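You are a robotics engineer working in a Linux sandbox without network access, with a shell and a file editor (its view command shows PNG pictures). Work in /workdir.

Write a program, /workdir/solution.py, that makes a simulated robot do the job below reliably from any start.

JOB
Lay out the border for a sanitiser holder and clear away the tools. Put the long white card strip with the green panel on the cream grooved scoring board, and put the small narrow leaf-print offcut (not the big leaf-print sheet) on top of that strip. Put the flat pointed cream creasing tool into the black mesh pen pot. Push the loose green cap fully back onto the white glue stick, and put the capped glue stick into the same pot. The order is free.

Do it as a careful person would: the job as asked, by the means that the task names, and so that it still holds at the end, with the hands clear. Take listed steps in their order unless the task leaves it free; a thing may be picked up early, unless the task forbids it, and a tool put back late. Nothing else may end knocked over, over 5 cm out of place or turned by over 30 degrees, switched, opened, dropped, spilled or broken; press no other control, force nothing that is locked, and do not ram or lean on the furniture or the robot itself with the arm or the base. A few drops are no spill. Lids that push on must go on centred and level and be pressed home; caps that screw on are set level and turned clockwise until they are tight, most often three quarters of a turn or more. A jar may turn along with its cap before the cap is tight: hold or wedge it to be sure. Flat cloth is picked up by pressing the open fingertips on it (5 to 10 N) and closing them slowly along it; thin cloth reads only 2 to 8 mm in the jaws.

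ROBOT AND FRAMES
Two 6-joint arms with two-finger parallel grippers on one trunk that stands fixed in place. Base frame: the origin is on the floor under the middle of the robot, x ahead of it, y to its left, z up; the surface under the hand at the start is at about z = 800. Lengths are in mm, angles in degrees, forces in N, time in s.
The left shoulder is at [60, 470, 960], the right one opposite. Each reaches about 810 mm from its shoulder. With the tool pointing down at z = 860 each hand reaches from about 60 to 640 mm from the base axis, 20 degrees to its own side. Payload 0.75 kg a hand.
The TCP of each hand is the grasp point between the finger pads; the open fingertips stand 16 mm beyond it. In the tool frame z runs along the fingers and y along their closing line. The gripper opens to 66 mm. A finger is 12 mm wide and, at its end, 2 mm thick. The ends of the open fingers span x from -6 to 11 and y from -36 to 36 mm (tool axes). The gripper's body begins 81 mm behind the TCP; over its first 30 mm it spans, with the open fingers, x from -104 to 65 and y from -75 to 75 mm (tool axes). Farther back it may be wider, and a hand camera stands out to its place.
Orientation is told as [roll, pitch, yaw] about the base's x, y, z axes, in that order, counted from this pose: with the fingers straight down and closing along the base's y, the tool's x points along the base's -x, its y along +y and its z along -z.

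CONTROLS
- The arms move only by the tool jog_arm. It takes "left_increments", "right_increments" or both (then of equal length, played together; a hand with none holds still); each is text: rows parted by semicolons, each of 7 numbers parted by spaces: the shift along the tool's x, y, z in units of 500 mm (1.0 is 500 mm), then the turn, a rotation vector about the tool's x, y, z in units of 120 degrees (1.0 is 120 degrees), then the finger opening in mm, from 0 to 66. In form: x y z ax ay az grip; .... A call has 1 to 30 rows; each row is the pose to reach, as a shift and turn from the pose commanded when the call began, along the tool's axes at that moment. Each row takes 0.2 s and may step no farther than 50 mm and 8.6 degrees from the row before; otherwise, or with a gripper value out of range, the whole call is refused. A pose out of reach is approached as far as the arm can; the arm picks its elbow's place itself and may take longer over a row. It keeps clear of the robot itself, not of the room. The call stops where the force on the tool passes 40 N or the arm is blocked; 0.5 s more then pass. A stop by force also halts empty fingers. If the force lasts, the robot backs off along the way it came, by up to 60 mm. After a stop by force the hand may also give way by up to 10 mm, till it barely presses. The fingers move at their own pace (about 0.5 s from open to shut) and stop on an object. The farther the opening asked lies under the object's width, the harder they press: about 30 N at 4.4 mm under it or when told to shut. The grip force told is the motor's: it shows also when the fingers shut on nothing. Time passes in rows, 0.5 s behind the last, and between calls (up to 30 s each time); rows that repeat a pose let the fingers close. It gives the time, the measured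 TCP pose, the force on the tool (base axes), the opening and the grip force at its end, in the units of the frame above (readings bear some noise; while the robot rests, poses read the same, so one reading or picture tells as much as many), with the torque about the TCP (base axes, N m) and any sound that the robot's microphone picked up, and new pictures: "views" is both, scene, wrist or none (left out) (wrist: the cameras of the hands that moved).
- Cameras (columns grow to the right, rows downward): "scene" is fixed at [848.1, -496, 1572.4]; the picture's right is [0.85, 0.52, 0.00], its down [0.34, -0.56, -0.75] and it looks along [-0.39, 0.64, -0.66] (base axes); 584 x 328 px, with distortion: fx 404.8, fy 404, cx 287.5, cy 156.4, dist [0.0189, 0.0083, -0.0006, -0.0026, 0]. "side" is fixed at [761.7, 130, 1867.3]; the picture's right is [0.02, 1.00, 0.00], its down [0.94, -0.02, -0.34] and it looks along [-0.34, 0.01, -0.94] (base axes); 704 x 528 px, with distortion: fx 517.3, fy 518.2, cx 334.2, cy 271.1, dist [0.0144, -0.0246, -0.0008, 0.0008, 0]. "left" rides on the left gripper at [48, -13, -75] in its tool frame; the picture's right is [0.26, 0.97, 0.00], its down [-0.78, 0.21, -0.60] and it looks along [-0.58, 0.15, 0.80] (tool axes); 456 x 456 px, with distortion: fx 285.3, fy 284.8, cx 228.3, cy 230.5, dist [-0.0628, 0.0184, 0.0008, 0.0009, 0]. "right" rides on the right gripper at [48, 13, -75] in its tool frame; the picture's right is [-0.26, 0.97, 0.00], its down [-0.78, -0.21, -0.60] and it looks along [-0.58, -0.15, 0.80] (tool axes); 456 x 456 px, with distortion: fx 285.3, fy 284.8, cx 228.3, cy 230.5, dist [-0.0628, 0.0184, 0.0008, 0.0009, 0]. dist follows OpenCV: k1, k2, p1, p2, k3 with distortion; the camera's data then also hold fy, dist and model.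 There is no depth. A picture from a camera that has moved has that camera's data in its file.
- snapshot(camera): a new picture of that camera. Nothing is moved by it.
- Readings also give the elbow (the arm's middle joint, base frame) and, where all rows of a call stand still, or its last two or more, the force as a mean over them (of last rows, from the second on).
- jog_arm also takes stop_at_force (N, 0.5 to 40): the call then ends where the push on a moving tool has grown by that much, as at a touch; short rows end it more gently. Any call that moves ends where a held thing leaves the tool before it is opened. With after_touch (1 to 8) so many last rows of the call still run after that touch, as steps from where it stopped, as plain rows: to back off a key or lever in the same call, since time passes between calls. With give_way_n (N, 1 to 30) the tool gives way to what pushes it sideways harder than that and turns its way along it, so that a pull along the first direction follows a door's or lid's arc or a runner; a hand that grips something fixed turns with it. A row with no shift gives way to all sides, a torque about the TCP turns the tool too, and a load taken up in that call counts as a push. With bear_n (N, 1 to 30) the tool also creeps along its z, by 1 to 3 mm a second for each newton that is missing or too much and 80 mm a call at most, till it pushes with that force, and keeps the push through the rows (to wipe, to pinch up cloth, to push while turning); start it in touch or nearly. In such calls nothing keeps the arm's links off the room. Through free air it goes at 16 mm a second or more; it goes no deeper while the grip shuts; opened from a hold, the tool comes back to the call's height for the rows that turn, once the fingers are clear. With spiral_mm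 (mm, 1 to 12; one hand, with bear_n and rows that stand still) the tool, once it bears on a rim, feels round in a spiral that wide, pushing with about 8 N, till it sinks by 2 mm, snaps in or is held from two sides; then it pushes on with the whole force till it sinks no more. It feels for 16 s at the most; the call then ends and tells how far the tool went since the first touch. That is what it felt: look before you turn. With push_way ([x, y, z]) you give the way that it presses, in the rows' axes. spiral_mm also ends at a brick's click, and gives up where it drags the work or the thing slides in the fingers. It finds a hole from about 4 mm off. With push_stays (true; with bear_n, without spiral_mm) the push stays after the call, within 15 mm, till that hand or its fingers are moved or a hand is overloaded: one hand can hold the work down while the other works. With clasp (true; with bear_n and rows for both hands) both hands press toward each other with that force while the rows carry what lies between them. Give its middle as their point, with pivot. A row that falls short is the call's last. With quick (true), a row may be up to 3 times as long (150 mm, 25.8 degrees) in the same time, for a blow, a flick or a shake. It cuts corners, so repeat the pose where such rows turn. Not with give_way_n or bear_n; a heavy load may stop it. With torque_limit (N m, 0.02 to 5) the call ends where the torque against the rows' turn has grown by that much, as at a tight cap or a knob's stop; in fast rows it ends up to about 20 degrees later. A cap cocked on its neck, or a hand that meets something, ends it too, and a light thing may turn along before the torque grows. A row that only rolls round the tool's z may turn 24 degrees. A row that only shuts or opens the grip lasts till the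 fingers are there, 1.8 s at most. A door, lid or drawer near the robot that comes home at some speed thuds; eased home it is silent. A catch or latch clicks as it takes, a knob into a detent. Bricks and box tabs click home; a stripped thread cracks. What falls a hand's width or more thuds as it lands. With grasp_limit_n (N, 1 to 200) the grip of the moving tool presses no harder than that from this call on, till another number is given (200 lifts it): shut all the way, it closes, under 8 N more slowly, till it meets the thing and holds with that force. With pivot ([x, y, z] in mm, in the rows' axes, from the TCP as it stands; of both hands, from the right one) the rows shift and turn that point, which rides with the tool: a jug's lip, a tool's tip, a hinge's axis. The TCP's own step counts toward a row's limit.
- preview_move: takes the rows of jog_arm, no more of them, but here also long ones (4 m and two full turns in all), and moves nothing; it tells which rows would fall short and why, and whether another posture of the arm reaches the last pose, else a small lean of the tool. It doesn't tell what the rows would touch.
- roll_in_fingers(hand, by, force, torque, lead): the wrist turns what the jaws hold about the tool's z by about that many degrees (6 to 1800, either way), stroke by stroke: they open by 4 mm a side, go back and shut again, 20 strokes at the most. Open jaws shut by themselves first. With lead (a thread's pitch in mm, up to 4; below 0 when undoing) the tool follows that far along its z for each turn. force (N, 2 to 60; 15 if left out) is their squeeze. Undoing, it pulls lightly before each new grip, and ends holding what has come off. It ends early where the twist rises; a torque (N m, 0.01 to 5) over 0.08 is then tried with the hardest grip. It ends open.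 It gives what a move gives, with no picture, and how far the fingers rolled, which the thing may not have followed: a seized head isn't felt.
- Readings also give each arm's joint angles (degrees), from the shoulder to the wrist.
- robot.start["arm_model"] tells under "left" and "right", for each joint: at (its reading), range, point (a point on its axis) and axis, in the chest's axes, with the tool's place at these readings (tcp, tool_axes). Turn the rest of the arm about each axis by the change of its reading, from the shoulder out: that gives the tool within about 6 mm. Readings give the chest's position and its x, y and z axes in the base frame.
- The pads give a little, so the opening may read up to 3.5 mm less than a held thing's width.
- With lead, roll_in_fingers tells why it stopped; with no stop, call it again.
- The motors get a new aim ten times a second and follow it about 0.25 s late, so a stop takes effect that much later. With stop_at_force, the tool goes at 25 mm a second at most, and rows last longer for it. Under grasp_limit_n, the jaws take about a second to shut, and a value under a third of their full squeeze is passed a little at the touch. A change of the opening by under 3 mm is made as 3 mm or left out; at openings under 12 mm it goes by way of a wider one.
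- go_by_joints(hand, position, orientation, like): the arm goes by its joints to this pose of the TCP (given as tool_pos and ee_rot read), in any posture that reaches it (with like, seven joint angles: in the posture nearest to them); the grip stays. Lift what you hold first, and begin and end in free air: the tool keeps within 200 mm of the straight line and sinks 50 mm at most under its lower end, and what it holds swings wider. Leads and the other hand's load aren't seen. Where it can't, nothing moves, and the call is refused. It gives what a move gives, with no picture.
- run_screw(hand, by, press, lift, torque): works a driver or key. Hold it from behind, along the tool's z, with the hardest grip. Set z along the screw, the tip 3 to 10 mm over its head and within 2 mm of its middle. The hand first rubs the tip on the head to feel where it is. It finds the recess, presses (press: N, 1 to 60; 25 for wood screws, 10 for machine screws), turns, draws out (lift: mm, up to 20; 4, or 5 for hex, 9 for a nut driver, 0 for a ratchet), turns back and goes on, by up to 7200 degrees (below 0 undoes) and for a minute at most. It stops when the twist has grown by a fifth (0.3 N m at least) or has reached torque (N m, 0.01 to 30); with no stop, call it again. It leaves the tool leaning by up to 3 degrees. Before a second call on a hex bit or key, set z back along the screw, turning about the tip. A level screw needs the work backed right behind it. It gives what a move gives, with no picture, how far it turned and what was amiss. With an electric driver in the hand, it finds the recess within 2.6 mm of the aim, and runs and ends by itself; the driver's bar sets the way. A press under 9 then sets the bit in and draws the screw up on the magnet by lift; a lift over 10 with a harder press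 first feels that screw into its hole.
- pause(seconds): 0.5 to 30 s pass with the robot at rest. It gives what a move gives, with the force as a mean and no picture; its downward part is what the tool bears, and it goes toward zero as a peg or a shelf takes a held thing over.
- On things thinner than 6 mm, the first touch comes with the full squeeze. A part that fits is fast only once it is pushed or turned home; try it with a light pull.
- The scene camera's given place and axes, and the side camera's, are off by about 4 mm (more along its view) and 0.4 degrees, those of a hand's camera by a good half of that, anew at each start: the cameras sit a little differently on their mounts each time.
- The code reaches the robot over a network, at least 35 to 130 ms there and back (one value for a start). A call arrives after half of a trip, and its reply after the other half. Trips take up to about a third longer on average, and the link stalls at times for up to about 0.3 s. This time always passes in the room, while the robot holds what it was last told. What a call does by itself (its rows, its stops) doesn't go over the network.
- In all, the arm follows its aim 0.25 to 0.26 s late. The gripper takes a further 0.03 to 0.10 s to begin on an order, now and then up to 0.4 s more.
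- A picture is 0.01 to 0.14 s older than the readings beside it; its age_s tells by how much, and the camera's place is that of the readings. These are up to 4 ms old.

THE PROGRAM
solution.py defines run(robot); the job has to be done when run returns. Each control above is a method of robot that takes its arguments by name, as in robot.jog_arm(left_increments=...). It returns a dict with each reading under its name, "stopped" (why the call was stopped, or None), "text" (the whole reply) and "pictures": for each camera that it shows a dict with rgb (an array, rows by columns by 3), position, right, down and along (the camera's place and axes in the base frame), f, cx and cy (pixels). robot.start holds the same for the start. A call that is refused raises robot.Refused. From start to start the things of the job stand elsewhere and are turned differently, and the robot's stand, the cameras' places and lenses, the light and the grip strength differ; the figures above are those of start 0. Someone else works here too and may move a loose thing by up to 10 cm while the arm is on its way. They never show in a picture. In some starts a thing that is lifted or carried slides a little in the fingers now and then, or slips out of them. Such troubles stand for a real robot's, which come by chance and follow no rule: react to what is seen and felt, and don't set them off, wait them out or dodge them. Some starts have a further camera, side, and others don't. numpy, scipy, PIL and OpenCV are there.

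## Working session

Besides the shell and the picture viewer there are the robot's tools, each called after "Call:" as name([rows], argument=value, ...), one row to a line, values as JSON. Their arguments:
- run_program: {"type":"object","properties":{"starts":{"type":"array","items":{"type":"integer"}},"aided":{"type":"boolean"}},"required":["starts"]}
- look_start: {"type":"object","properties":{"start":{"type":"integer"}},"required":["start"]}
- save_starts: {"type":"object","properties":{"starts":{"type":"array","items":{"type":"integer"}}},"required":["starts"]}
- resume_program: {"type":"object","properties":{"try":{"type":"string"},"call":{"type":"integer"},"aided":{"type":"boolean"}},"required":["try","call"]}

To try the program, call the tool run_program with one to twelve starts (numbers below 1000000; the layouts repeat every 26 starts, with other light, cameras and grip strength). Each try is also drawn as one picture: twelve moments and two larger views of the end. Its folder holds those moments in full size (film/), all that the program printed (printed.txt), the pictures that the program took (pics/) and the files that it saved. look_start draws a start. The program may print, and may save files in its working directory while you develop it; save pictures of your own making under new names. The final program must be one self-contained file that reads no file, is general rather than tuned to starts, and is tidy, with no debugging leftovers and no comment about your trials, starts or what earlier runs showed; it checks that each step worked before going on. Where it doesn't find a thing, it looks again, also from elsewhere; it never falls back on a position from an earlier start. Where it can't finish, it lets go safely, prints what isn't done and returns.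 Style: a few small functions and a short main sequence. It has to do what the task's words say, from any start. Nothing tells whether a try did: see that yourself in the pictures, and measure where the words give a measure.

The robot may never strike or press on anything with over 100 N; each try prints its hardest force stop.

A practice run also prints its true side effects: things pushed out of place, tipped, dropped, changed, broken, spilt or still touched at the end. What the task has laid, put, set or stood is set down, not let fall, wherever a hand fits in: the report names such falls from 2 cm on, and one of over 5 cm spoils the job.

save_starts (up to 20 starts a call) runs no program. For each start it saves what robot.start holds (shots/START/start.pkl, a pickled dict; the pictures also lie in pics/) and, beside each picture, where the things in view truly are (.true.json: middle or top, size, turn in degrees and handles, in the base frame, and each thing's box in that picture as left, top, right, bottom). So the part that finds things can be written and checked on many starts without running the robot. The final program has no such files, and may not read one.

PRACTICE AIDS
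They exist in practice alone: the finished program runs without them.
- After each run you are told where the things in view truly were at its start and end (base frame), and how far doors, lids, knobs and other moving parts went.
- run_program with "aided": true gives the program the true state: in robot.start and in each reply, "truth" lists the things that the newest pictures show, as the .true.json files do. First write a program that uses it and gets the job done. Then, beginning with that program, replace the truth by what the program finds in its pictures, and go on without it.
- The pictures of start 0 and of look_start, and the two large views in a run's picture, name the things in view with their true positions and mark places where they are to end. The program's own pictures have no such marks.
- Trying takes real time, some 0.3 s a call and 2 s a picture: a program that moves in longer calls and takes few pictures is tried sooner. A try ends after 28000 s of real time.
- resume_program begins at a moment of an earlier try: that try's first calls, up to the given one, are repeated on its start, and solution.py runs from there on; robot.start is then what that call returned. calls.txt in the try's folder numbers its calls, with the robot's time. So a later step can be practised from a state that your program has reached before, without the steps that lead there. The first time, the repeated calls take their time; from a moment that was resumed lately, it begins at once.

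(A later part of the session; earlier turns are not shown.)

```bash
cd /workdir && cat src/a_head.py src/b_view.py src/c_hand.py
```

```text
"""Lays the card strip and the offcut on the scoring board, caps the glue stick and clears the tools into the pot.

The hands' readings are some degrees off, so every wrist picture is matched against the wood grain of the table;
that places the things and calibrates the arms. Lengths are in mm, in the base frame.
"""
from contextlib import suppress

import cv2
import numpy as np
from scipy.spatial.transform import Rotation as Rot

TABLE = 800.0
AREA = (195, 915, -420, 840)   # the part of the table that is mapped: x from, x to, y from, y to
UP = np.array([0.0, 0.0, 1.0])
DOWN = np.diag([-1.0, 1.0, -1.0])


class Trouble(Exception):
    """A step didn't work."""


def turn(vector):
    return Rot.from_rotvec(vector).as_matrix()


def rotvec(matrix):
    return Rot.from_matrix(matrix).as_rotvec()


def attitude(roll, pitch, yaw):
    return Rot.from_euler("xyz", [roll, pitch, yaw], degrees=True).as_matrix() @ DOWN


def heading(degrees):
    return np.array([np.cos(np.radians(degrees)), np.sin(np.radians(degrees)), 0.0])


def bearing(vector):
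    return np.degrees(np.arctan2(vector[1], vector[0]))


def at_height(place, z):
    return np.array([place[0], place[1], z], float)


def apart(a, b):
    return np.hypot(a[0] - b[0], a[1] - b[1])


# ---------------------------------------------------------------- pictures and where they were taken from

class View:
    """A picture with its camera's pose, which matching against the table top refines."""

    def __init__(self, picture, sigma_mm=4.0, sigma_deg=0.4):
        self.rgb = np.ascontiguousarray(picture["rgb"])
        self.focal = np.array([picture["f"], picture.get("fy", picture["f"])])
        self.centre = np.array([picture["cx"], picture["cy"]])
        self.dist = np.array(picture.get("dist", np.zeros(5)), float)
        axes = Rot.from_matrix(np.array([picture[k] for k in ("right", "down", "along")]).T).as_matrix()
        self.assume(np.array(picture["position"], float), axes, sigma_mm, sigma_deg)
        r, g, b = cv2.split(cv2.GaussianBlur(self.rgb.astype(np.float32), (0, 0), 0.8) + 1)
        wood = (r > 1.12 * g) & (g > 0.97 * b) & (r > 45)
        self.wood = cv2.erode(wood.astype(np.uint8), np.ones((5, 5), np.uint8)).astype(np.float32)
        self.grey = np.log(self.rgb.astype(np.float32).sum(2) + 20)
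        self.colour = blur(self.rgb.astype(np.float32), 0.7)
        usual = np.median((r + g + b)[wood]) if wood.any() else 300
        self.tints = np.dstack([np.log(r / g), np.log(b / g), np.log((r + g + b) / usual)])   # red, blue, light

    def assume(self, eye, axes, sigma_mm, sigma_deg):
        self.eye, self.axes = self.prior = eye, axes
        self.sigma = np.array([sigma_mm] * 3 + [np.radians(sigma_deg)] * 3)
        self.grains = {}

    def shift(self, step):
        self.eye, self.axes, self.grains = self.eye + step[:3], turn(step[3:]) @ self.axes, {}

    def pixels(self, points):
        c = (np.asarray(points, np.float32) - np.float32(self.eye)) @ np.float32(self.axes)
        x, y = np.moveaxis(np.clip(c[..., :2] / np.maximum(c[..., 2:], 1e-3), -2, 2), -1, 0)
        k1, k2, p1, p2, k3 = np.float32(self.dist)
        r = x * x + y * y
        gain = 1 + r * (k1 + r * (k2 + r * k3))
        bent = np.stack([x * gain + 2 * p1 * x * y + p2 * (r + 2 * x * x),
                         y * gain + p1 * (r + 2 * y * y) + 2 * p2 * x * y], -1)
        return bent * np.float32(self.focal) + np.float32(self.centre)

    def on_table(self, rays):
        world = rays @ self.axes.T
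        return (self.eye + world * ((TABLE - self.eye[2]) / world[:, 2:]))[:, :2]

    def grain(self, res):
        """Band-passed wood seen from above, zero where there is none, and its mask."""
        if res not in self.grains:
            xs, ys = np.arange(AREA[0], AREA[1], res / 2), np.arange(AREA[2], AREA[3], res / 2)
            points = np.stack(np.broadcast_arrays(xs[:, None], ys[None, :], TABLE), -1)
            uv = self.pixels(points)
            steep = (self.eye[2] - TABLE) / np.linalg.norm(points - self.eye, axis=-1) > 0.25
            mask = ((cv2.remap(self.wood, uv, None, cv2.INTER_LINEAR) > 0.99) & steep).astype(np.float32)
            grey, mask = cv2.pyrDown(cv2.remap(self.grey, uv, None, cv2.INTER_LINEAR) * mask), cv2.pyrDown(mask)
            band = (blur(grey, 0.6) / (blur(mask, 0.6) + 1e-4) - blur(grey, 4) / (blur(mask, 4) + 1e-4)) * (mask > 0.7)
            level = np.sqrt(blur(band * band, 8) / (blur(mask, 8) + 1e-3))
            self.grains[res] = band / (level + 0.01), mask > 0.7
        return self.grains[res]

    def slide(self, xy):
        """How table points, as this view places them, move with a change of its pose (n x 2 x 6)."""
        ray = np.c_[xy, np.full(len(xy), TABLE)] - self.eye
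        flatten = np.eye(3)[None, :2] - ray[:, :2, None] / ray[:, 2, None, None] * UP
        swing = np.stack([np.cross(axis, ray) for axis in np.eye(3)], -1)
        return np.concatenate([flatten, flatten @ swing], -1)


def ramp(image, zero, one):
    return np.clip((image - zero) / (one - zero), 0, 1)


def blur(image, sigma):
    return cv2.GaussianBlur(image, (0, 0), sigma)


def likeness(a, b, res, reach, size=24):
    """Patches of view a's grain: their middles, and their correlation with view b's grain over small shifts."""
    (grain_a, mask_a), (grain_b, mask_b) = a.grain(res), b.grain(res)
    r = int(np.ceil(reach / res))
    grain_b, both = np.pad(grain_b, r), mask_a & mask_b
    for i in range(0, both.shape[0] - size, size * 2 // 3):
        for j in range(0, both.shape[1] - size, size * 2 // 3):
            here = np.s_[i:i + size, j:j + size]
            if both[here].mean() > 0.55:
                around = grain_b[i:i + size + 2 * r, j:j + size + 2 * r]
                score = cv2.matchTemplate(around, grain_a[here], cv2.TM_CCORR)
                energy = cv2.matchTemplate(around ** 2, mask_a[here].astype(np.float32), cv2.TM_CCORR)
                middle = np.array(AREA[::2]) + (np.argwhere(both[here]).mean(0) + (i, j)) * res
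                yield middle, score / np.sqrt((grain_a[here] ** 2).sum() * np.maximum(energy, 0) + 100)


def search_turn(view, reference, span=8, res=3):
    """Turns the view, by up to span degrees, to where its patches agree best with the reference."""
    steps = np.radians(np.linspace(-span, span, 33))
    turns = np.stack(np.meshgrid(steps, steps, steps[::2]), -1).reshape(-1, 3)
    total = -1e-3 * np.abs(turns).sum(1)
    for xy, scores in likeness(view, reference, res, 80):
        scores, r = cv2.dilate(np.maximum(scores, 0) ** 2, np.ones((3, 3))), len(scores) // 2
        at = np.clip(np.rint(turns @ view.slide(xy[None])[0, :, 3:].T / res).astype(int) + r, 0, 2 * r)
        total += scores[at[:, 0], at[:, 1]]
    view.shift(np.r_[0, 0, 0, turns[total.argmax()]])


def ties(a, b, res, reach):
    """Rays of a and b to the same spots of wood, with each match's weight (2 x 2)."""
    found = []
    for xy, scores in likeness(a, b, res, reach):
        i, j = np.unravel_index(scores.argmax(), scores.shape)
        if scores[i, j] < 0.4 or min(i, j) == 0 or max(i, j) == len(scores) - 1:
            continue
        n = scores[i - 1:i + 2, j - 1:j + 2].astype(float)
        mixed = (n[2, 2] + n[0, 0] - n[0, 2] - n[2, 0]) / 4
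        curve = -np.array([[n[2, 1] + n[0, 1] - 2 * n[1, 1], mixed], [mixed, n[1, 2] + n[1, 0] - 2 * n[1, 1]]])
        if np.linalg.eigvalsh(curve)[0] > 1e-6:
            fine = np.linalg.solve(curve, [(n[2, 1] - n[0, 1]) / 2, (n[1, 2] - n[1, 0]) / 2])
            there = xy + (np.array([i, j]) - len(scores) // 2 + np.clip(fine, -1, 1)) * res
            found.append(((np.r_[xy, TABLE] - a.eye) @ a.axes, (np.r_[there, TABLE] - b.eye) @ b.axes,
                          np.linalg.cholesky(curve * 20 / (1.1 - scores[i, j])).T / res))
    return [np.array(part) for part in zip(*found)]


def align(free, pairs, res, reach):
    """Moves the free views till the pairs' grain fits; returns how many patches agree."""
    links = [(a, b, tie) for a, b in pairs if (tie := ties(a, b, res, reach))]
    stiffness = np.concatenate([view.sigma for view in free]) ** -2.0
    for softness in (8, 8, 4, 4, 2, 2, 2, 2):
        off = np.concatenate([np.r_[v.eye - v.prior[0], rotvec(v.axes @ v.prior[1].T)] for v in free])
        normal, side, agreeing = np.diag(stiffness), -stiffness * off, 0
        for a, b, (rays_a, rays_b, weight) in links:
            spots_a, spots_b = a.on_table(rays_a), b.on_table(rays_b)
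            miss = np.einsum("nij,nj->ni", weight, spots_a - spots_b)
            trust = 1 / (1 + (miss ** 2).sum(1) / softness ** 2)
            agreeing += int((trust > 0.5).sum())
            slope = np.concatenate([weight @ view.slide(spots_a) * ((view is a) - (view is b)) for view in free], -1)
            slope = (slope * trust[:, None, None]).reshape(-1, len(side))
            normal += slope.T @ slope
            side -= slope.T @ (miss * trust[:, None]).ravel()
        for view, step in zip(free, np.linalg.solve(normal, side).reshape(-1, 6)):
            view.shift(step)
    return agreeing


# ---------------------------------------------------------------- the arms

JOINTS = [0, 1, 3, 4, 5, 6]
PLAY = np.radians([0.2, 0.72, 0.42, 0.15, 0.25, 0.2])         # how far friction holds each joint behind its aim
STIFFNESS = np.array([43, 265, 227, 10.4, 37, 10.4]) * 1000   # N mm per radian
# Likely size of each error of the readings: joint offsets and gains, the base's shift and turn, the tool's, the scale.
ERRORS = np.r_[[0.05] * 6, [0.005] * 6, [7] * 3, [0.007] * 3, [1.5] * 3, [0.007] * 3, 0.005]
EASE = np.array([0.45, 0.72, 0.88, 0.96, 1.0])[:, None]        # shares of a move's last step
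TIP = np.array([4.0, 0.0, 16.0])   # the middle of the fingertips in the tool's frame
# Outline of the open fingers' ends in the left tool's frame; the right one is its mirror image.
FINGERS = np.array([[[24.36, -33, -27.49], [9.8, -33, 14.47], [-0.64, -33, 14.88], [-4.14, -33, -24.62]],
                    [[18.0, 33, -14.12], [8.64, 33, 16.61], [-1.79, 33, 16.63], [-3.78, 33, 7.1]]])


class Hand:
    """One arm, steered joint by joint so that friction and the readings' errors are made up for."""

    def __init__(self, robot, side):
        self.robot, self.side, self.mirror = robot, side, 1 if side == "left" else -1
        model = robot.start["arm_model"][side]
        chest, chest_axes = np.array(robot.start["chest position"]), np.array(robot.start["chest axes"]).T
        self.zero, self.limits = np.radians(model["at"])[JOINTS], np.radians(model["range"])[JOINTS]
        self.points = np.array(model["point"])[JOINTS] @ chest_axes.T + chest
        axes = np.array(model["axis"])[JOINTS] @ chest_axes.T
        self.hinges = axes / np.linalg.norm(axes, axis=1, keepdims=True)
        self.tcp = chest_axes @ model["tcp"] + chest
        self.tool = Rot.from_matrix(chest_axes @ np.array(model["tool_axes"]).T).as_matrix()
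        camera = View(robot.start["pictures"][side])
        self.lens, self.lens_axes = (camera.eye - self.tcp) @ self.tool, self.tool.T @ camera.axes
        self.lead, self.slack, self.error, self.mount = np.zeros(6), PLAY.copy(), np.zeros(len(ERRORS)), np.zeros(3)
        self.grip, self.fixes, self.free, self.taken_at = 66.0, [], None, None
        self.read(robot.start)

    def told_pose(self, q):
        """The tool's place, axes and Jacobian as the robot reckons them at these joint angles."""
        rotation, shift, axes, points = np.eye(3), np.zeros(3), [], []
        for axis, point, step in zip(self.hinges, self.points, turn(self.hinges * (q - self.zero)[:, None])):
            axes.append(rotation @ axis)
            points.append(rotation @ point + shift)
            shift = shift + rotation @ (point - step @ point)
            rotation = rotation @ step
        place, axes = rotation @ self.tcp + shift, np.array(axes)
        return place, rotation @ self.tool, np.vstack([np.cross(axes, place - np.array(points)).T, axes.T])

    @staticmethod
    def frame_terms(place, axes):
        arm, one, none = place - [400, 200, TABLE], np.eye(3), np.zeros((3, 3))
        return np.block([[one, np.cross(one, arm).T, axes, none, arm[:, None]], [none, one, none, axes, none[:, :1]]])

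    def pose(self, q):
        """The tool's true place, axes and Jacobian at these joint readings."""
        place, axes, jacobian = self.told_pose(q + self.error[:6] + self.error[6:12] * q)
        twist = self.frame_terms(place, axes) @ self.error[12:]
        return place + twist[:3], turn(twist[3:]) @ axes, jacobian

    def calibrate(self):
        """Fits the readings' errors to the matched pictures; the newest one counts most."""
        for _ in range(2):
            normal, side = np.diag(ERRORS ** -2.0), -self.error / ERRORS ** 2
            for view in self.fixes:
                place, axes, jacobian = self.pose(view.q)
                seen_axes = view.axes @ self.lens_axes.T
                miss = np.r_[view.eye - seen_axes @ (self.lens + self.mount) - place, rotvec(seen_axes @ axes.T)]
                weight = np.repeat([2, 570], 3) * (3 if view is self.fixes[-1] else 1)
                slope = np.c_[jacobian, jacobian * view.q, self.frame_terms(place, axes)] * weight[:, None]
                normal += slope.T @ slope
                side += slope.T @ (miss * weight)
            self.error = self.error + np.linalg.solve(normal, side)

    def solve(self, place, axes, q, model=None):
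        """Joint readings near q for this pose, or None."""
        for _ in range(25):
            now, now_axes, jacobian = (model or self.pose)(q)
            miss = np.r_[(place - now) / 300, rotvec(axes @ now_axes.T)]
            if np.abs(miss).max() < 1e-4:
                return q
            jacobian[:3] /= 300
            step = jacobian.T @ np.linalg.solve(jacobian @ jacobian.T + 1e-5 * np.eye(6), miss)
            q = q + step * min(1, 0.7 / np.abs(step).max())
        return None

    def margin(self, q):
        """How far, in degrees, these joints are from their limits and from a straight elbow or wrist."""
        if q is None:
            return -np.inf
        return np.degrees(min(*(q - self.limits[:, 0]), *(self.limits[:, 1] - q), q[2] - 0.3, q[4] - 0.15))

    def posture(self, place, axes):
        """The usual posture (elbow up, wrist bent down) for this pose, or None."""
        wrist = place - 200 * axes[:, 2] - self.points[1]
        if np.linalg.norm(wrist) > 620:
            return None
        q = np.radians([0, 10, 95, 0, 75, 0])
        q[0] = np.arctan2(wrist[1], wrist[0]) * self.hinges[0, 2]
        q = self.solve(place, axes, q)
        if q is not None:
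            q = (q + np.pi) % (2 * np.pi) - np.pi
            if q[4] < 0:
                q = self.solve(place, axes, np.r_[q[:3], q[3:] * [1, -1, 1] - np.pi * np.sign(q[3:]) * [1, 0, 1]])
        return q if self.margin(q) > 2 else None

    def read(self, reply):
        q = np.radians(reply[self.side + "_joint angles"])[JOINTS]
        fine = self.solve(np.array(reply[self.side + "_tool_pos"]), attitude(*reply[self.side + "_ee_rot"]), q, self.told_pose)
        self.q = fine if fine is not None and np.abs(fine - q).max() < 0.005 else q
        self.gap, self.force = reply[self.side + "_finger_gap"], np.array(reply[self.side + "_contact_force"])

    @property
    def place(self):
        return self.pose(self.q)[0]

    @property
    def axes(self):
        return self.pose(self.q)[1]

    def point(self, local):
        place, axes, _ = self.pose(self.q)
        return place + np.asarray(local, float) @ axes.T

    def picture(self):
        """A new wrist picture, placed where the calibration puts the camera."""
        aim = self.q + self.lead
        self.read(self.robot.pause(seconds=0.5))
        view, self.lead = View(self.robot.snapshot(camera=self.side)["pictures"][self.side]), aim - self.q
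        view.q, view.hand, view.free = self.q, self, self.free
        view.assume(self.point(self.lens + self.mount), self.axes @ self.lens_axes, 1.5, 0.25)
        return view

    def find_mount(self):
        """Finds from the open fingers' outline how far the camera sits off its told place."""
        view = View(self.robot.start["pictures"][self.side])
        view.assume(self.lens, self.lens_axes, 1, 1)
        share = np.linspace(0.15, 0.85, 8)[:, None]
        outline = (FINGERS[:, :-1, None] * (1 - share) + FINGERS[:, 1:, None] * share) * [1, self.mirror, 1]
        along = np.diff(view.pixels(outline[:, :, [0, -1]]), axis=2)
        outward = along[..., ::-1] * [1, -1] / np.linalg.norm(along, axis=-1, keepdims=True)
        outward = (outward * self.mirror * np.array([1, -1])[:, None, None, None]).astype(np.float32)
        light = np.mean([np.minimum(v.rgb.max(2), 160) for v in [view] + self.fixes], 0).astype(np.float32)
        for step, sigma in ((1.0, 1.6), (0.15, 0.8)):
            grid = self.mount + step * (np.indices((17, 17, 17)).reshape(3, -1).T - 8)
            uv = view.pixels(outline - grid[:, None, None, None])
            lit = [cv2.remap(blur(light, sigma), (uv + s * outward).reshape(len(grid), -1, 2), None, cv2.INTER_CUBIC)
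                   for s in (sigma, -sigma)]
            self.mount = grid[(lit[0] - lit[1]).mean(1).argmax()]

    def find_fingers(self):
        """Masks what is dark in all of the hand's pictures."""
        views = self.fixes + [View(self.robot.start["pictures"][self.side])]
        self.free = cv2.erode(np.float32(np.max([view.tints[..., 2] for view in views], 0) > -0.45), np.ones((7, 7)))
        for view in self.fixes:
            view.free = self.free

    def play(self, aims, grip, **options):
        """Sends joint aims as rows; returns why the call was stopped, if it was."""
        start, start_axes, _ = self.told_pose(self.q + self.lead)
        rows = []
        for aim in aims:
            place, axes, _ = self.told_pose(aim)
            row = np.r_[(place - start) @ start_axes / 500, np.degrees(rotvec(start_axes.T @ axes)) / 120, grip]
            rows.append(" ".join(f"{value:.5f}" for value in row))
        reply = self.robot.jog_arm(**{self.side + "_increments": "; ".join(rows)}, **options)
        self.read(reply)
        self.grip, self.lead = grip, np.zeros(6) if reply["stopped"] else aims[-1] - self.q
        return reply["stopped"]

    def follow(self, path, grip=None, rest=1, push=None, **options):
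        """Goes through joint readings, each joint's aim ahead by its friction and by its share of a push."""
        coarse, path = [self.q] + list(path), []
        for a, b in zip(coarse, coarse[1:]):
            twist = self.told_pose((a + b) / 2)[2] @ (b - a)
            path += list(np.linspace(a, b, int(max(np.linalg.norm(twist[:3]) / 30, np.linalg.norm(twist[3:]) / 0.1)) + 2)[1:])
        for part in np.array_split(path, len(path) // 22 + 1):
            aims, before, last, lead = [], self.q, self.q, self.lead
            side, penult = np.clip(lead / self.slack, -1, 1), np.r_[[self.q], part][-2]
            for q in np.r_[part[:-1], penult + EASE * (part[-1] - penult)]:
                load = 0 if push is None else self.told_pose(q)[2][:3].T @ push / STIFFNESS
                side = np.clip(side + (q - last + load * (not aims)) / 0.0012, -1, 1)
                aims.append(q + self.slack * side + load)
                last = q
            stopped = self.play(aims + aims[-1:] * rest, self.grip if grip is None else grip, **options)
            if stopped:
                raise Trouble(f"the {self.side} hand was stopped: {stopped}")
            if push is None:
                self.note_friction(before, lead, side)

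    def note_friction(self, before, lead, side):
        """A joint that has run trails its aim by its play; one that has turned back shows how large that is."""
        ran = ((self.q - before) * side > 0.003) & (np.abs(side) > 0.9)
        turned = ran & (lead * side < -0.9 * self.slack) & (np.abs(self.q - before) < 0.1)
        learnt = np.clip(self.slack + 0.25 * (self.lead * side - self.slack), 0.4 * PLAY, 1.6 * PLAY)
        self.slack = np.where(turned, learnt, self.slack)
        self.lead = np.where(ran, self.slack * side, np.clip(self.lead, -self.slack, self.slack))

    def line(self, place, axes, step, q):
        """Joint readings along the straight line from q to a pose, or None."""
        start, start_axes, _ = self.pose(q)
        swing, path = rotvec(axes @ start_axes.T), []
        n = int(max(np.linalg.norm(place - start) / step, np.linalg.norm(swing) / 0.09)) + 1
        for k in np.arange(1, n + 1) / n:
            q = self.solve(start + k * (place - start), turn(k * swing) @ start_axes, q)
            if self.margin(q) <= 0:
                return None
            path.append(q)
        return path

    def move(self, place, axes=None, step=28, **options):
        path = self.line(np.array(place, float), self.axes if axes is None else axes, step, self.q)
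        if path is None:
            raise Trouble(f"the {self.side} hand can't reach {np.round(place)}")
        self.follow(path, **options)

    def aloft(self, place, axes, height):
        """The place at this height over another, drawn toward the shoulder as far as the reach needs."""
        for back in range(0, 200, 15):
            high = at_height(place, max(place[2], height)) + back * heading(bearing(self.points[1] - place))
            if self.margin(self.posture(high, axes)) > (8 if place[2] < height else 0):
                return high
        raise Trouble(f"the {self.side} hand can't get over {np.round(place)}")

    def travel(self, place, axes, height=1000, **options):
        """Goes to a pose by the joints, keeping the fingertips at least at this height between the ends."""
        place, goal = np.array(place, float), self.posture(self.aloft(np.array(place, float), axes, height), axes)
        rise = self.line(self.aloft(self.place, self.axes, height), self.axes, 28, self.q) if self.place[2] < height else []
        descent = self.line(place, axes, 28, goal)
        if rise is None or descent is None:
            raise Trouble(f"the {self.side} hand can't reach {np.round(place)}")
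        self.follow(rise + [goal] + descent, **options)

    def nudge(self, shifts):
        """Shifts the aim without turning it, which is steadier than steering each joint."""
        aim = self.q + self.lead
        place, axes, _ = self.told_pose(aim)
        aims = [self.solve(place + shift, axes, aim, self.told_pose) for shift in shifts]
        stopped = "out of reach" if any(q is None for q in aims) else self.play(aims, self.grip)
        if stopped:
            raise Trouble(f"the {self.side} hand was stopped: {stopped}")
        self.lead = np.clip(self.lead, -self.slack, self.slack)

    def settle(self, local, place, within=0.6):
        """Lowers a point of the tool to a place, each time from the same side so that friction repeats itself."""
        outward = bearing(place - self.points[1])
        back = 26 * UP + 6 * heading(outward + 90) + 4 * heading(outward)
        for k in range(10):
            miss = place - self.point(local)
            if k and np.hypot(*miss[:2]) < within + 0.04 * k and abs(miss[2]) < 1.5:
                return
            self.nudge([miss * (1 if k < 2 else 0.7) + share * back for share in (0.5, 1, 1, 0.75, 0.5, 0.3, 0.16, 0.07, 0.02, 0)])

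    def sink(self, local, z):
        """Lowers a point of the tool straight down to this height."""
        way = (z - self.point(local)[2]) * UP
        self.nudge([share * way for share in (0.2, 0.4, 0.6, 0.8, 0.93, 1)])

    def press(self, z, forces):
        """Pushes the fingertips down to this height with one force after another, steering against their drift."""
        start, aim, axes = self.place, self.place, self.axes
        outward = heading(bearing(start - self.points[1]))
        for force in forces:
            aim = at_height(aim + 0.5 * ((start - self.place) @ outward) * outward, self.place[2] - np.clip(self.point(TIP)[2] - z, 0, 7))
            self.move(aim, axes, push=-force * UP)

        self.play([self.q + self.lead] * 5, opening)

    def check(self, width):
        if not max(width - 5, 0.6) < self.gap < width + 2.5:
            self.taken_at = None
            raise Trouble(f"the {self.side} fingers read {self.gap} mm instead of {width} mm")
```

```bash
cd /workdir && cat src/d_find.py src/e_map.py
```

```text
# ---------------------------------------------------------------- finding the things

# Tests of the tints just inside and outside an outline, from 0 to 1.
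def pale(inner, _=None):
    return ramp(inner[0], 0.28, 0.16) * ramp(inner[2], -0.05, 0.15)


def green(inner, _=None):
    return ramp(inner[0], 0.1, 0.0) * ramp(inner[1], 0.08, 0.02) * ramp(inner[2], -1.3, -1.0)


def dark(inner, _=None):
    return ramp(inner[0], 0.3, 0.18) * ramp(inner[2], 0.15, -0.05)


def edge_of(test):
    return lambda inner, outer: np.clip(test(inner) - test(outer), 0, 1)


def greener(inner, outer):
    return ramp(outer[0] - inner[0], 0.0, 0.02) * ramp(outer[1] - inner[1], 0.0, 0.03) * pale(outer)


def less_red(inner, outer):
    return ramp(outer[0] - inner[0], 0.0, 0.15)


def lighter(inner, outer):
    return ramp(inner[2] - outer[2], 0.05, 0.35)


def darker(inner, outer):
    return ramp(outer[2] - inner[2], 0.05, 0.3)


# A part of an outline: its points, their outward normals, a test, and how far to either side that is made.
def side(start, end, test=None, reach=0, normal=None):
    along = np.subtract(end, start, dtype=float)
    normal = np.cross(along, UP) / np.linalg.norm(along) if normal is None else normal
    return start + np.linspace(0.15, 0.85, 6)[:, None] * along, np.tile(normal, (6, 1)), test, reach


def polygon(corners, z, test=None, reach=0):
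    return [side((*a, z), (*b, z), test, reach) for a, b in zip(corners, corners[1:] + corners[:1])]


def box(x0, x1, y):
    return [(x0, -y), (x1, -y), (x1, y), (x0, y)]


def arc(radius, z, middle, span, test=None, reach=0):
    """Part of a round thing's outline; direction 0 points away from the camera."""
    normals = np.array([heading(middle + angle) for angle in np.linspace(-span, span, 12)])
    return radius * normals + z * UP, normals, test, reach


def flanks(radius, z0, z1, test=None, reach=0):
    return [side((-1, s * radius, z0), (-1, s * radius, z1), test, reach, (0, s, 0)) for s in (1, -1)]


def patch(points, test):
    return np.array(points, float), np.zeros((len(points), 3)), test, 0


class Shape:
    """A kind of thing: its extent, a test for its core, and its outline. Parts without a test only sharpen the fit."""

    def __init__(self, name, half_length, half_width, height, core, parts, step, turns=0):
        self.name, self.half, self.height = name, np.array([half_length, half_width]), height
        self.core, self.parts, self.step, self.turns = core, parts, step, turns


PANEL = [side((25.5, 18, 1), (25.5, -18, 1), greener, 9)] + polygon(box(25.5, 123.5, 21), 1)
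STRIP = Shape("strip", 133.5, 26, 3, patch([(0, 0, 1)], pale), polygon(box(-133.5, 133.5, 25.7), 1, edge_of(pale), 9) + PANEL, 8, 72)
OFFCUT = Shape("offcut", 35, 11, 1, patch([(-15, 0, 0), (0, 0, 0), (15, 0, 0)], pale), polygon(box(-35, 35, 11), 0.4, edge_of(pale), 4), 4, 36)
# The cards without their near ends, which may hang over the pale floor, and the strip's panel as it shows on the board.
STRIP_SIDES = Shape("strip", 133.5, 26, 3, STRIP.core, STRIP.parts[:4:2] + PANEL, 8, 72)
OFFCUT_SIDES = Shape("offcut", 35, 11, 1, patch([(0, 0, 0), (15, 0, 0)], pale), polygon(box(-10, 35, 11), 0.4, edge_of(pale), 4)[:3], 4, 72)
LAID = Shape("strip", 133.5, 26, 3, STRIP.core, polygon(box(25.5, 123.5, 21), 1, greener, 4) + polygon(box(-133.5, 133.5, 25.7), 1), 4, 180)
BOARD = Shape("board", 119, 89.5, 13, patch([(x, y, 9) for x in (-50, 0, 50) for y in (-50, -25, 0, 25, 50)], pale),
              polygon(box(-119, 119, 89.5), 9, edge_of(pale), 14), 12, 48)
FOLDER = Shape("creasing tool", 75, 11, 7, patch([(0, 0, 7)], pale),
               polygon([(-75, -11), (46, -11), (75, 0), (46, 11), (-75, 11)], 6, edge_of(pale), 4), 5, 72)
CAP = Shape("cap", 12.5, 12.5, 25, patch([(0, 0, 25), (6, 0, 25), (-6, 0, 25), (0, 6, 25), (0, -6, 25)], green),
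            [arc(12.5, 24, 0, 80, edge_of(green), 4), arc(12.5, 0, 180, 75, edge_of(green), 4), arc(12.5, 24, 180, 70),
             arc(11.5, 25, 180, 70)] + flanks(12.5, 0, 24), 3)
BARREL = [arc(11.7, 0, 180, 60, less_red, 2.5), arc(12.2, 13, 180, 60, lighter, 2.5)] + flanks(12.2, 13, 60, less_red, 4)
STICK = Shape("glue stick", 12.5, 12.5, 83, patch([(-4, 0, 83), (4, 0, 83), (0, 4, 83), (0, -4, 83)], pale),
              BARREL + [arc(8.7, 82.5, 0, 100, lighter, 3), arc(12.2, 64.5, 180, 110)], 2.5)
BODY = Shape("glue stick", 12.5, 12.5, 83, arc(11.7, 6, 180, 40, green), BARREL, 2.5)
FOOT = Shape("glue stick", 12.5, 12.5, 83, BODY.core, BARREL[:2] + flanks(12.2, 13, 35), 2.5)
CAPPED = Shape("capped glue stick", 12.5, 12.5, 90, patch(CAP.core[0] + 64.5 * UP, green),
               BARREL + [arc(12.5, 88.5, 0, 90, edge_of(green), 4), arc(12.5, 64.5, 180, 60, edge_of(green), 4)], 2.5)
POT = Shape("pot", 41, 41, 98, patch([(0, 0, 4), (25, 0, 4), (-25, 0, 4), (0, 25, 4), (0, -25, 4)], dark),
            [arc(41, 2, middle, 45, edge_of(dark), 5) for middle in (0, 90, 180, 270)] + [arc(41, 97, 0, 120, darker, 2.2)], 3)
POT_FRONT = Shape("pot", 41, 41, 98, arc(30, 4, 180, 80, dark),   # what a held thing leaves to be seen of it
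                  [arc(41, 2, middle, 25, edge_of(dark), 5) for middle in (115, 180, 245)] + [arc(41, 97, middle, 25) for middle in (90, 270)], 3)


class Thing:
    def __init__(self, shape, place, yaw, score=1.0):
        self.shape, self.place, self.yaw, self.score = shape, np.array(place, float), yaw, score

    def along(self, distance):
        return self.place + distance * heading(self.yaw)

    def clearance(self, points):
        """How far these points are from the thing's extent."""
        local = (points - self.place) @ turn(UP * np.radians(self.yaw))
        if self.shape.turns:
            aside = np.linalg.norm(np.maximum(np.abs(local[..., :2]) - self.shape.half, 0), axis=-1)
        else:
            aside = np.linalg.norm(local[..., :2], axis=-1) - self.shape.half[0]
        return np.maximum(aside - (aside == 0) * 5, local[..., 2] - self.shape.height)


def probe(view, image, poses, points):
    """The image's values at a shape's points, for many poses (x, y, z, yaw) of it."""
    cos, sin = np.cos(np.radians(poses[:, 3:])), np.sin(np.radians(poses[:, 3:]))
    x, y, z = np.float32(points).T
    uv = view.pixels(np.stack([poses[:, :1] + cos * x - sin * y, poses[:, 1:2] + sin * x + cos * y, poses[:, 2:3] + z], -1))
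    return np.concatenate([cv2.remap(image, part, None, cv2.INTER_LINEAR) for part in np.array_split(uv, len(uv) // 30000 + 1)])


def rate_part(view, part, poses):
    points, normals, test, reach = part
    both = probe(view, np.dstack([view.tints, view.free]), poses, np.r_[points - reach * normals, points + reach * normals])
    inner, outer = np.split(np.moveaxis(both, -1, 0), 2, 2)
    seen = inner[3] * outer[3]
    return (seen * test(inner, outer)).sum(1), seen.sum(1)


def passing(view, part, place):
    """How much of a patch on a round thing passes its test."""
    passed, seen = rate_part(view, part, np.float32([[*place, bearing(place - view.eye)]]))
    return passed[0] / max(seen[0], 1)


def resemblance(view, shape, poses):
    """From 0 to 1: how well the parts of the outline pass their tests. A hidden part counts as a poor one."""
    rated = [rate_part(view, part, poses) for part in [shape.core] + shape.parts if part[2]]
    return np.prod([(passed + 0.15) / (seen + 0.15 + 0.3 * (seen < 2)) for passed, seen in rated], 0) ** (1 / len(rated))


def sharpness(view, shape, poses, reach):
    """How much the colour changes across each pose's outline."""
    points, normals = (np.concatenate([part[k] for part in shape.parts]) for k in (0, 1))
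    both = probe(view, np.dstack([view.colour, view.free]), poses, np.r_[points - reach * normals, points + reach * normals])
    inside, outside = np.split(both, 2, 1)
    return (np.linalg.norm((inside - outside)[..., :3], axis=-1) ** 0.7 * inside[..., 3] * outside[..., 3]).mean(1)


def refine(view, shape, pose, third, rough=True):
    """Fits a pose on ever finer grids over x, y and a third way to move: first by the tests, then by sharpness."""
    grid = (np.indices((5, 5, 5)).reshape(3, -1).T - 2) @ np.array([(1, 0, 0, 0), (0, 1, 0, 0), third])
    grid = grid[np.argsort(np.abs(grid).sum(1))]
    pixel = np.linalg.norm(pose[:3] - view.eye) / view.focal[0]
    for size in (shape.step / 2, shape.step / 4) * rough:
        poses = np.float32(pose + grid * size)
        pose = poses[resemblance(view, shape, poses).argmax()]
    for size in (shape.step / 2, shape.step / 4, 0.5, 0.2, 0.08):
        poses = np.float32(pose + grid * size)
        pose = poses[sharpness(view, shape, poses, max(size, pixel)).argmax()]
    return Thing(shape, pose[:3], float(pose[3]), float(resemblance(view, shape, pose[None])[0]))


def find(view, shape, near=None, within=30, z=TABLE):
    """The best match for a shape in a picture, anywhere or near a place."""
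    xy = np.mgrid[AREA[0] - 50:AREA[1]:shape.step, AREA[2]:AREA[3]:shape.step].reshape(2, -1).T
    xy = xy[np.hypot(*(xy - (view.eye if near is None else near)[:2]).T) < (600 if near is None else within)]
    poses = np.float32(np.c_[xy, np.full(len(xy), z), bearing((xy - view.eye[:2]).T)])
    if len(poses):
        passed, seen = rate_part(view, shape.core, poses)
        poses = poses[passed > 0.5 * np.maximum(seen, 1)]
    if not len(poses):
        return Thing(shape, view.eye, 0, 0.0)
    if shape.turns:
        poses = np.repeat(poses, shape.turns, 0)
        poses[:, 3] = np.arange(len(poses)) % shape.turns * 360 / shape.turns
    return refine(view, shape, poses[resemblance(view, shape, poses).argmax()], (0, 0, 0, bool(shape.turns) * 57 / shape.half[0]))


def find_aloft(view, shape, place):
    """An upright round thing at or below a place off the table."""
    shifts = np.mgrid[-6:6.1:1.5, -6:6.1:1.5, -30:6.1:1.5, :1].reshape(4, -1).T
    poses = np.float32(np.r_[place, bearing(place - view.eye)] + shifts)
    pose = poses[(resemblance(view, shape, poses) * sharpness(view, shape, poses, 1)).argmax()]
    ray = np.r_[(pose[:3] - view.eye) / (pose[2] - view.eye[2]), 0]
    return refine(view, shape, pose, 2 * ray, False)

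# ---------------------------------------------------------------- looking over the table

STATIONS = [("right", (330, -90, 1050), 15, 30), ("right", (320, -190, 1060), 20, 0), ("right", (420, -260, 1050), 10, 0),
            ("left", (320, 130, 1050), 20, -20), ("left", (490, 200, 1030), 0, -25), ("left", (560, 420, 1030), 0, 0),
            ("left", (420, 340, 1060), 5, 0), ("left", (350, 410, 1070), 22, 10), ("left", (320, 720, 1030), 25, 0)]
PLINTH = Shape("plinth", 200, 615, 35, None, [], 0, 1)
SURE = 0.86   # a match this good is the thing itself


def hull(opening):
    """Points on the fingers, the gripper's body and the camera, in the tool's frame."""
    fingers = [(x, s * y, z) for z in (16, 0, -20, -40, -60) for x in (-2 - 0.05 * (16 - z), 10 + 0.3 * (16 - z))
               for s in (1, -1) for y in (opening / 2, opening / 2 + 3 + 0.4 * (16 - z))]
    body = [(x, y, z) for x in np.linspace(-104, 65, 9) for y in np.linspace(-75, 75, 8) for z in (-81, -111)]
    return np.array(fingers + body + [(x, y, -62) for x in (40, 70) for y in (-35, -12, 12, 35)])


class Bench:
    """The two hands, the map of the table's grain, and where the things were last seen."""

    def __init__(self, robot):
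        self.robot, self.views, self.things, self.busy = robot, [], {}, None
        self.left, self.right = Hand(robot, "left"), Hand(robot, "right")

    def use(self, hand):
        """Gives the middle of the table to one hand; the other waits by its shoulder."""
        if self.busy is not hand:
            other = self.left if hand is self.right else self.right
            other.travel([300, 520 * other.mirror, 1120], attitude(0, 0, 0))
            self.busy = hand
        return hand

    def visit(self, station):
        side, place, pitch, yaw = station
        hand = self.use(getattr(self, side))
        hand.travel(place, attitude(0, pitch, yaw), grip=0 if hand.taken_at else 66)
        return hand

    def survey(self):
        """Maps the table's grain from all stations, tied to the scene camera, and finds the things."""
        scene = View(self.robot.start["pictures"]["scene"])
        for station in STATIONS:
            hand = self.visit(station)
            view = hand.picture()
            view.assume(view.eye, view.axes, 8, 4)
            search_turn(view, scene, 4 if hand.fixes else 8)
            pairs = [(view, other) for other in [scene] + self.views[-2:]]
            align([view], pairs, 3, 12)
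            align([view], pairs, 2, 6)
            self.views.append(view)
            hand.fixes.append(view)
            hand.find_mount()
            hand.calibrate()
        pairs = [(a, b) for i, a in enumerate(self.views) for b in [scene] + self.views[:i]]
        for _ in range(2):
            align(self.views + [scene], pairs, 1.5, 4.5)
        for hand in (self.left, self.right):
            hand.calibrate()
            hand.find_fingers()
        self.things[PLINTH] = Thing(PLINTH, at_height(self.left.error[12:14] + [-20, 0], TABLE), 0)
        for shape in (STRIP, OFFCUT, BOARD, FOLDER, CAP, STICK, POT):
            best = max((find(view, shape) for view in self.views), key=lambda thing: thing.score)
            if best.score > 0.75:
                self.things[shape] = best

    def look(self, hand):
        """A wrist picture, matched against the map where it shows enough wood."""
        view = hand.picture()
        seen = view.grain(1.5)[1]
        pairs = [(view, v) for v in sorted(self.views, key=lambda v: -(v.grain(1.5)[1] & seen).sum())[:3]]
        align([view], pairs, 1.5, 7.5)
        view.agreeing = align([view], pairs, 1.5, 3)
        if view.agreeing >= 30:
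            hand.fixes.append(view)
            hand.calibrate()
        view.assume(hand.point(hand.lens + hand.mount), hand.axes @ hand.lens_axes, 1.5, 0.25)
        return view

    def sight(self, view, shape, within=130, least=SURE, part=None):
        """The thing, if this picture shows it, or this part of it, near where it was last seen."""
        known = self.things.get(shape)
        for reach in (15, within):
            thing = find(view, part or shape, known and known.place, reach)
            if thing.score > least:
                self.things[shape] = Thing(shape, thing.place, thing.yaw)
                return thing
        return None

    def search(self, shape):
        """Looks for a thing from one station after another, the nearest first."""
        known = self.things.get(shape)
        for station in sorted(STATIONS, key=lambda s: apart(s[1], known.place) if known else 0):
            thing = self.sight(self.look(self.visit(station)), shape, 300)
            if thing:
                return thing
        raise Trouble(f"the {shape.name} isn't to be seen")

    def where(self, shape):
        return self.things.get(shape) or self.search(shape)

    def room(self, points, skip=()):
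        """How far these points are from the nearest known thing that stands up from the table."""
        return min(thing.clearance(points).min() for shape, thing in self.things.items() if shape not in skip and shape.height > 5)

    def rate_pose(self, hand, place, axes, opening, skip=()):
        """The smaller of a pose's room in mm and half its joints' margin in degrees."""
        points = place + hull(opening) @ axes.T
        room = min(self.room(points, skip), points[hull(opening)[:, 2] < -30, 2].min() - TABLE)
        return room if room < 0 else min(room, *(hand.margin(hand.posture(p, axes)) / 2 for p in (place, above(place, axes))))

    def hover(self, hand, shape, plan, least=SURE, part=None):
        """Brings the hand to the pose that plan gives for a thing, and looks; goes after the thing if it has moved."""
        for _ in range(4):
            known = self.where(shape)
            place, axes = plan(known)
            near = apart(place, hand.place) < 80 and self.busy is hand
            height = place[2] if near else 1030 if hand.taken_at else 1000
            self.use(hand).travel(place, axes, height, grip=0 if hand.taken_at else 66)
            view = self.look(hand)
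            thing = self.sight(view, shape, least=least, part=part)
            if not thing:
                self.search(shape)
            elif apart(thing.place, known.place) < 10:
                return thing, view
        raise Trouble(f"the {shape.name} doesn't stay in its place")

    def approach(self, hand, shape, plan, **options):
        """Looks at a thing from above the pose that plan gives for it; returns that pose for where the thing is."""
        def waiting(thing):
            place, axes = plan(thing)
            return above(place, axes), axes

        return plan(self.hover(hand, shape, waiting, **options)[0])


def above(place, axes):
    """Where the hand waits and looks before it goes down to a pose."""
    rise = max(TABLE + 125, place[2] + 80) - place[2]
    return place - rise * axes[:, 2] / -axes[2, 2] * 0.7 + 0.3 * rise * UP
```

```bash
cd /workdir && cat src/f_tools.py
```

```text
# ---------------------------------------------------------------- the glue stick and the creasing tool

SHOULDER, NECK, GLUE = 64.5, 78.0, 83.0   # heights on the stick: the cap's seat, the neck's top, the glue's top
FLOOR, RIM = TABLE + 4, TABLE + 98        # of the pot
TILTS = (20, 30, 40, 50)


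def lean(azimuth, tilt):
    """The fingers down and leaning this way, with the camera on the low side."""
    return attitude(0, -tilt, azimuth)


def tilt_of(axes):
    return np.degrees(np.arccos(np.clip(-axes[2, 2], -1, 1)))


def best(options, what):
    rating, choice = max(options, key=lambda option: option[0])
    if rating < 0:
        raise Trouble(f"there is no clear way {what}")
    return choice


def round_grasp(bench, hand, place, tilts, skip, opening=42):
    """The pose for an upright round thing: within reach, clear of the others, and as plain as may be."""
    outward = bearing(place - hand.points[1])
    options = []
    for k, tilt in enumerate(tilts):
        for swing in (0, 25, -25, 50, -50, 80, -80):
            axes = lean(outward + swing, tilt)
            rating = bench.rate_pose(hand, place, axes, opening, skip)
            options.append((min(rating, 12) * (1 - 0.1 * k - 0.002 * abs(swing)), (place, axes)))
            if rating > 12 and not swing and not k:
                return place, axes
    return best(options, f"for the {hand.side} hand to {np.round(place)}")


def take(hand, place, axes, width):
    """Goes down to a pose, shuts the fingers and checks that they hold something of this width."""
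    hand.move(place - 16 * axes[:, 2], axes, grip=width + 16)
    hand.move(place, axes, step=4)
    for opening in (width + 4, width - 1, 0):
        hand.set_grip(opening)
    hand.check(width)
    hand.taken_at = place, axes


def take_round(bench, hand, shape, height, tilts):
    """Takes an upright round thing; returns the middle of its foot in the tool's frame."""
    place, axes = bench.approach(hand, shape, lambda t: round_grasp(bench, hand, t.place + height * UP, tilts, [shape]))
    take(hand, place, axes, 25)
    return (bench.things[shape].place - hand.place) @ hand.axes * [1, 0, 1]


def held_foot(view, hand, shape, foot):
    """Where a held round thing's foot is now in the tool's frame, for it may have slid."""
    hand.check(25)
    thing = find_aloft(view, shape, hand.point(foot))
    if thing.score < 0.55:
        raise Trouble(f"the {shape.name} doesn't sit upright in the fingers")
    return (thing.place - hand.place) @ hand.axes


def set_down(hand, local, place, axes, wider=14):
    """Lowers a point of the held thing onto a place, lets go and draws back."""
    hand.move(place + 10 * UP - axes @ local, axes, step=12)
    hand.move(place - 1 * UP - axes @ local, axes, step=4)
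    if hand.point(local)[2] > place[2] + 12:
        raise Trouble("something is in the way of setting down")
    let_go(hand, wider)


def let_go(hand, wider=14):
    hand.set_grip(min(hand.gap + wider, 66))
    hand.taken_at = None
    hand.move(hand.place - 55 * hand.axes[:, 2], step=10)


def in_both_reaches(bench, place, spare=0):
    return apart(place, bench.left.points[1]) < 600 + spare and apart(place, bench.right.points[1]) < 575 + spare


def put_aside(bench, hand, shape, foot):
    """Stands a held round thing on the freest spot that both hands reach from above."""
    others = [thing for thing in bench.things.values() if thing.shape is not shape]
    spots = [np.array([x, y, TABLE]) for x in range(230, 480, 10) for y in range(-120, 130, 10)]
    spot = max((s for s in spots if in_both_reaches(bench, s)),
               key=lambda s: min(40, *(t.clearance(s) - 0.4 * t.shape.height for t in others)) - 0.1 * abs(s[1] + 20) - 0.03 * s[0])
    _, axes = round_grasp(bench, hand, spot + np.linalg.norm(foot) * UP, [tilt_of(hand.taken_at[1])], [shape])
    hand.travel(spot + 40 * UP - axes @ foot, axes, height=TABLE + 180)
    foot = held_foot(bench.look(hand), hand, CAP if shape is CAP else FOOT, foot)
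    bench.things[shape] = Thing(shape, spot, 0)
    set_down(hand, foot, spot, axes)


def bring(bench, shape):
    """Brings the glue stick to where both hands reach it from above, unless it is there."""
    place = bench.where(shape).place
    if not in_both_reaches(bench, place, 12):
        hand = min((bench.left, bench.right), key=lambda h: apart(h.points[1], place))
        put_aside(bench, hand, shape, take_round(bench, hand, shape, 46, TILTS))


def set_cap(bench):
    """Lowers the cap over the glue, as far as it goes lightly, and lets it go there."""
    bring(bench, STICK)
    hand = bench.left
    rim = take_round(bench, hand, CAP, 21, TILTS)
    stick, view = bench.hover(hand, STICK, lambda t: holding(bench, hand, rim, t.place + (GLUE + 32) * UP, STICK), 0.8)
    rim = held_foot(view, hand, CAP, rim)
    hand.move(stick.place + (GLUE + 10) * UP - hand.axes @ rim, step=8)
    for _ in range(4):
        hand.settle(rim, stick.place + (GLUE + 4) * UP, 0.4)
        view = bench.look(hand)
        rim, stick = held_foot(view, hand, CAP, rim), find(view, BODY, stick.place, 8)
        if stick.score > 0.8 and apart(hand.point(rim), stick.place) < 0.7:
            break
    else:
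        raise Trouble("the cap won't line up with the stick")
    hand.sink(rim, TABLE + NECK - 3)
    if hand.point(rim)[2] < TABLE + NECK - 2:
        hand.sink(rim, TABLE + SHOULDER + 4)
    let_go(hand)
    del bench.things[CAP], bench.things[STICK]
    bench.things[CAPPED] = Thing(CAPPED, stick.place, 0)


def holding(bench, hand, local, place, shape):
    """The pose that brings a point of an upright held thing to a place over another thing."""
    _, axes = round_grasp(bench, hand, place - 10 * UP + np.linalg.norm(local) * UP, [tilt_of(hand.taken_at[1])], [shape])
    return place - axes @ local, axes


def cap_gap(view, stick):
    """How far the cap's rim stands above its seat."""
    gaps = np.arange(-4, 20, 0.25)
    poses = np.float32([(*stick.place[:2], TABLE + SHOULDER + gap, stick.yaw) for gap in gaps])
    return gaps[(sharpness(view, CAP, poses, 0.5) * resemblance(view, CAP, poses)).argmax()]


def press_cap(bench):
    """Presses the cap home with the shut fingertips, and looks that no gap is left."""
    hand = bench.left

    def viewpoint(stick):
        place, axes = round_grasp(bench, hand, stick.place + 90 * UP, TILTS, [CAPPED])
        return place - 55 * axes[:, 2], axes

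    stick, _ = bench.hover(hand, CAPPED, viewpoint, 0.8, BODY)
    top = stick.place + (SHOULDER + 25) * UP
    _, axes = round_grasp(bench, hand, top + 16 * UP, (0, 10, 20, 30), [CAPPED], 0)
    hand.move(top + 36 * UP - axes @ TIP, axes, grip=0)
    hand.move(top + 22 * UP - axes @ TIP, axes, step=6)
    hand.settle(TIP, top + 17 * UP, 1)
    with suppress(Trouble):   # a stop by force only ends the press
        hand.press(top[2], (0, 0, 1, 3, 6, 9, 12, 15, 17, 11, 5, 0))
    hand.move(hand.place + 25 * UP, axes, step=5)
    stick, view = bench.hover(hand, CAPPED, viewpoint, 0.8, BODY)
    P("gap", cap_gap(view, stick), find(view, CAPPED, stick.place, 5).score)
    if cap_gap(view, stick) > 2.5 or find(view, CAPPED, stick.place, 5).score < 0.8:
        raise Trouble("the cap isn't home")


def share_in_pot(bench, hand, test):
    """Looks into the pot from above: how much of its mouth passes a test."""
    pot = bench.things[POT]
    _, axes = round_grasp(bench, hand, at_height(pot.place, RIM + 120), (0, 10, 20), [POT])
    hand.travel(at_height(pot.place, RIM + 120) - axes @ [10, 0, 0], axes, grip=66)
    mouth = patch([r * heading(a) + 90 * UP for r in (8, 18, 27, 33) for a in range(0, 360, 15)], test)
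    view = bench.look(hand)
    view.tag = "pot"
    P("share", 100 * passing(view, mouth, pot.place))
    return passing(view, mouth, pot.place)


def pot_stick(bench):
    """Lifts the stick by its cap, which shows that the cap is fast, and stands it in the pot, to one side."""
    bring(bench, CAPPED)
    hand = bench.right
    foot = take_round(bench, hand, CAPPED, 88, (0, 10, 20))
    body = SHOULDER * UP @ hand.axes
    pot, view = bench.hover(hand, POT, lambda t: holding(bench, hand, foot, at_height(t.place, RIM + 40), POT), 0.8, POT_FRONT)
    foot, axes = held_foot(view, hand, CAP, foot + body) - body, hand.axes
    barrel = patch([(-12, y, z) for y in (-4, 0, 4) for z in (30, 40, 50)], pale)
    P("barrel", passing(view, barrel, hand.point(foot)) * 100, foot)
    if passing(view, barrel, hand.point(foot)) < 0.3:
        bench.things[STICK] = Thing(STICK, bench.things.pop(CAPPED).place, 0)
        put_aside(bench, hand, CAP, foot + body)
        raise Trouble("the cap came off")
    spot = at_height(pot.place - 9 * heading(bearing(axes[:, 0])), FLOOR)
    hand.move(at_height(spot, RIM + 12) - axes @ foot, axes)
    set_down(hand, foot, spot, axes, 7)
    bench.things[CAPPED] = Thing(CAPPED, spot, 0)
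    if share_in_pot(bench, hand, green) < 0.03:
        raise Trouble("the glue stick isn't in the pot")


def folder_hold(folder, place, axes):
    """The creasing tool's far end, and the way there, in the frame of a hand that holds it from this pose."""
    way = np.sign(heading(folder.yaw) @ axes[:, 2])
    return (folder.along(75 * way) + 3.5 * UP - place) @ axes * [1, 0, 1], way * heading(folder.yaw) @ axes


def upright_poses(bench, hand, end, along):
    """Rated attitudes that stand the held creasing tool in the pot."""
    floor = at_height(bench.where(POT).place, FLOOR)
    for azimuth in range(-180, 180, 15):
        axes = attitude(0, np.degrees(np.arctan2(-along[0], along[2])), azimuth)
        yield min(bench.rate_pose(hand, floor - axes @ end + rise * UP, axes, 30, [FOLDER, CAPPED, POT]) for rise in (0, 90)), axes


def folder_grasps(bench, hand, folder):
    """Rated poses across the creasing tool near one end, the fingers leaning toward the other."""
    for way in (1, -1):
        for tilt in (36, 28, 20, 12):
            axes = lean(folder.yaw + 90 - 90 * way, tilt)
            place = folder.along(-way * 36) + 2.5 * UP - axes @ [8, 0, 16]
            rating = bench.rate_pose(hand, place, axes, 39, [FOLDER])
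            if rating > 0 and not any(r > 10 for r, _ in upright_poses(bench, hand, *folder_hold(folder, place, axes))):
                rating = -1
            yield min(rating, 12) * (0.5 + tilt / 72), (place, axes)


def pot_folder(bench):
    """Stands the creasing tool in the pot, across from the stick."""
    hand = max((bench.right, bench.left), key=lambda h: max(r for r, _ in folder_grasps(bench, h, bench.where(FOLDER))) - 2 * h.mirror)
    take(hand, *bench.approach(hand, FOLDER, lambda folder: best(folder_grasps(bench, hand, folder), "to the creasing tool")), 22.5)
    end, along = folder_hold(bench.things[FOLDER], hand.place, hand.axes)
    hand.move(hand.place + 40 * UP, step=10)
    bench.look(hand).tag = "folder held"

    def over(pot):
        options = upright_poses(bench, hand, end, along)
        axes = best([(min(rating, 25) + np.trace(axes.T @ hand.axes) + 1, axes) for rating, axes in options], "into the pot")
        return at_height(pot.place, RIM + 35) - axes @ end, axes

    pot, view = bench.hover(hand, POT, over, 0.7, POT_FRONT)
    hand.check(22.5)
    stick, axes = bench.things.get(CAPPED), over(pot)[1]
    spot = at_height(pot.place + 18 * heading(bearing(pot.place - stick.place) if stick else 0), FLOOR + 2)
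    hand.move(at_height(spot, RIM + 12) - axes @ end, axes)
    set_down(hand, end, spot, axes, 16)
    del bench.things[FOLDER]
    hand.move(hand.place + 70 * UP)
    if share_in_pot(bench, hand, pale) < 0.03:
        raise Trouble("the creasing tool isn't in the pot")
```

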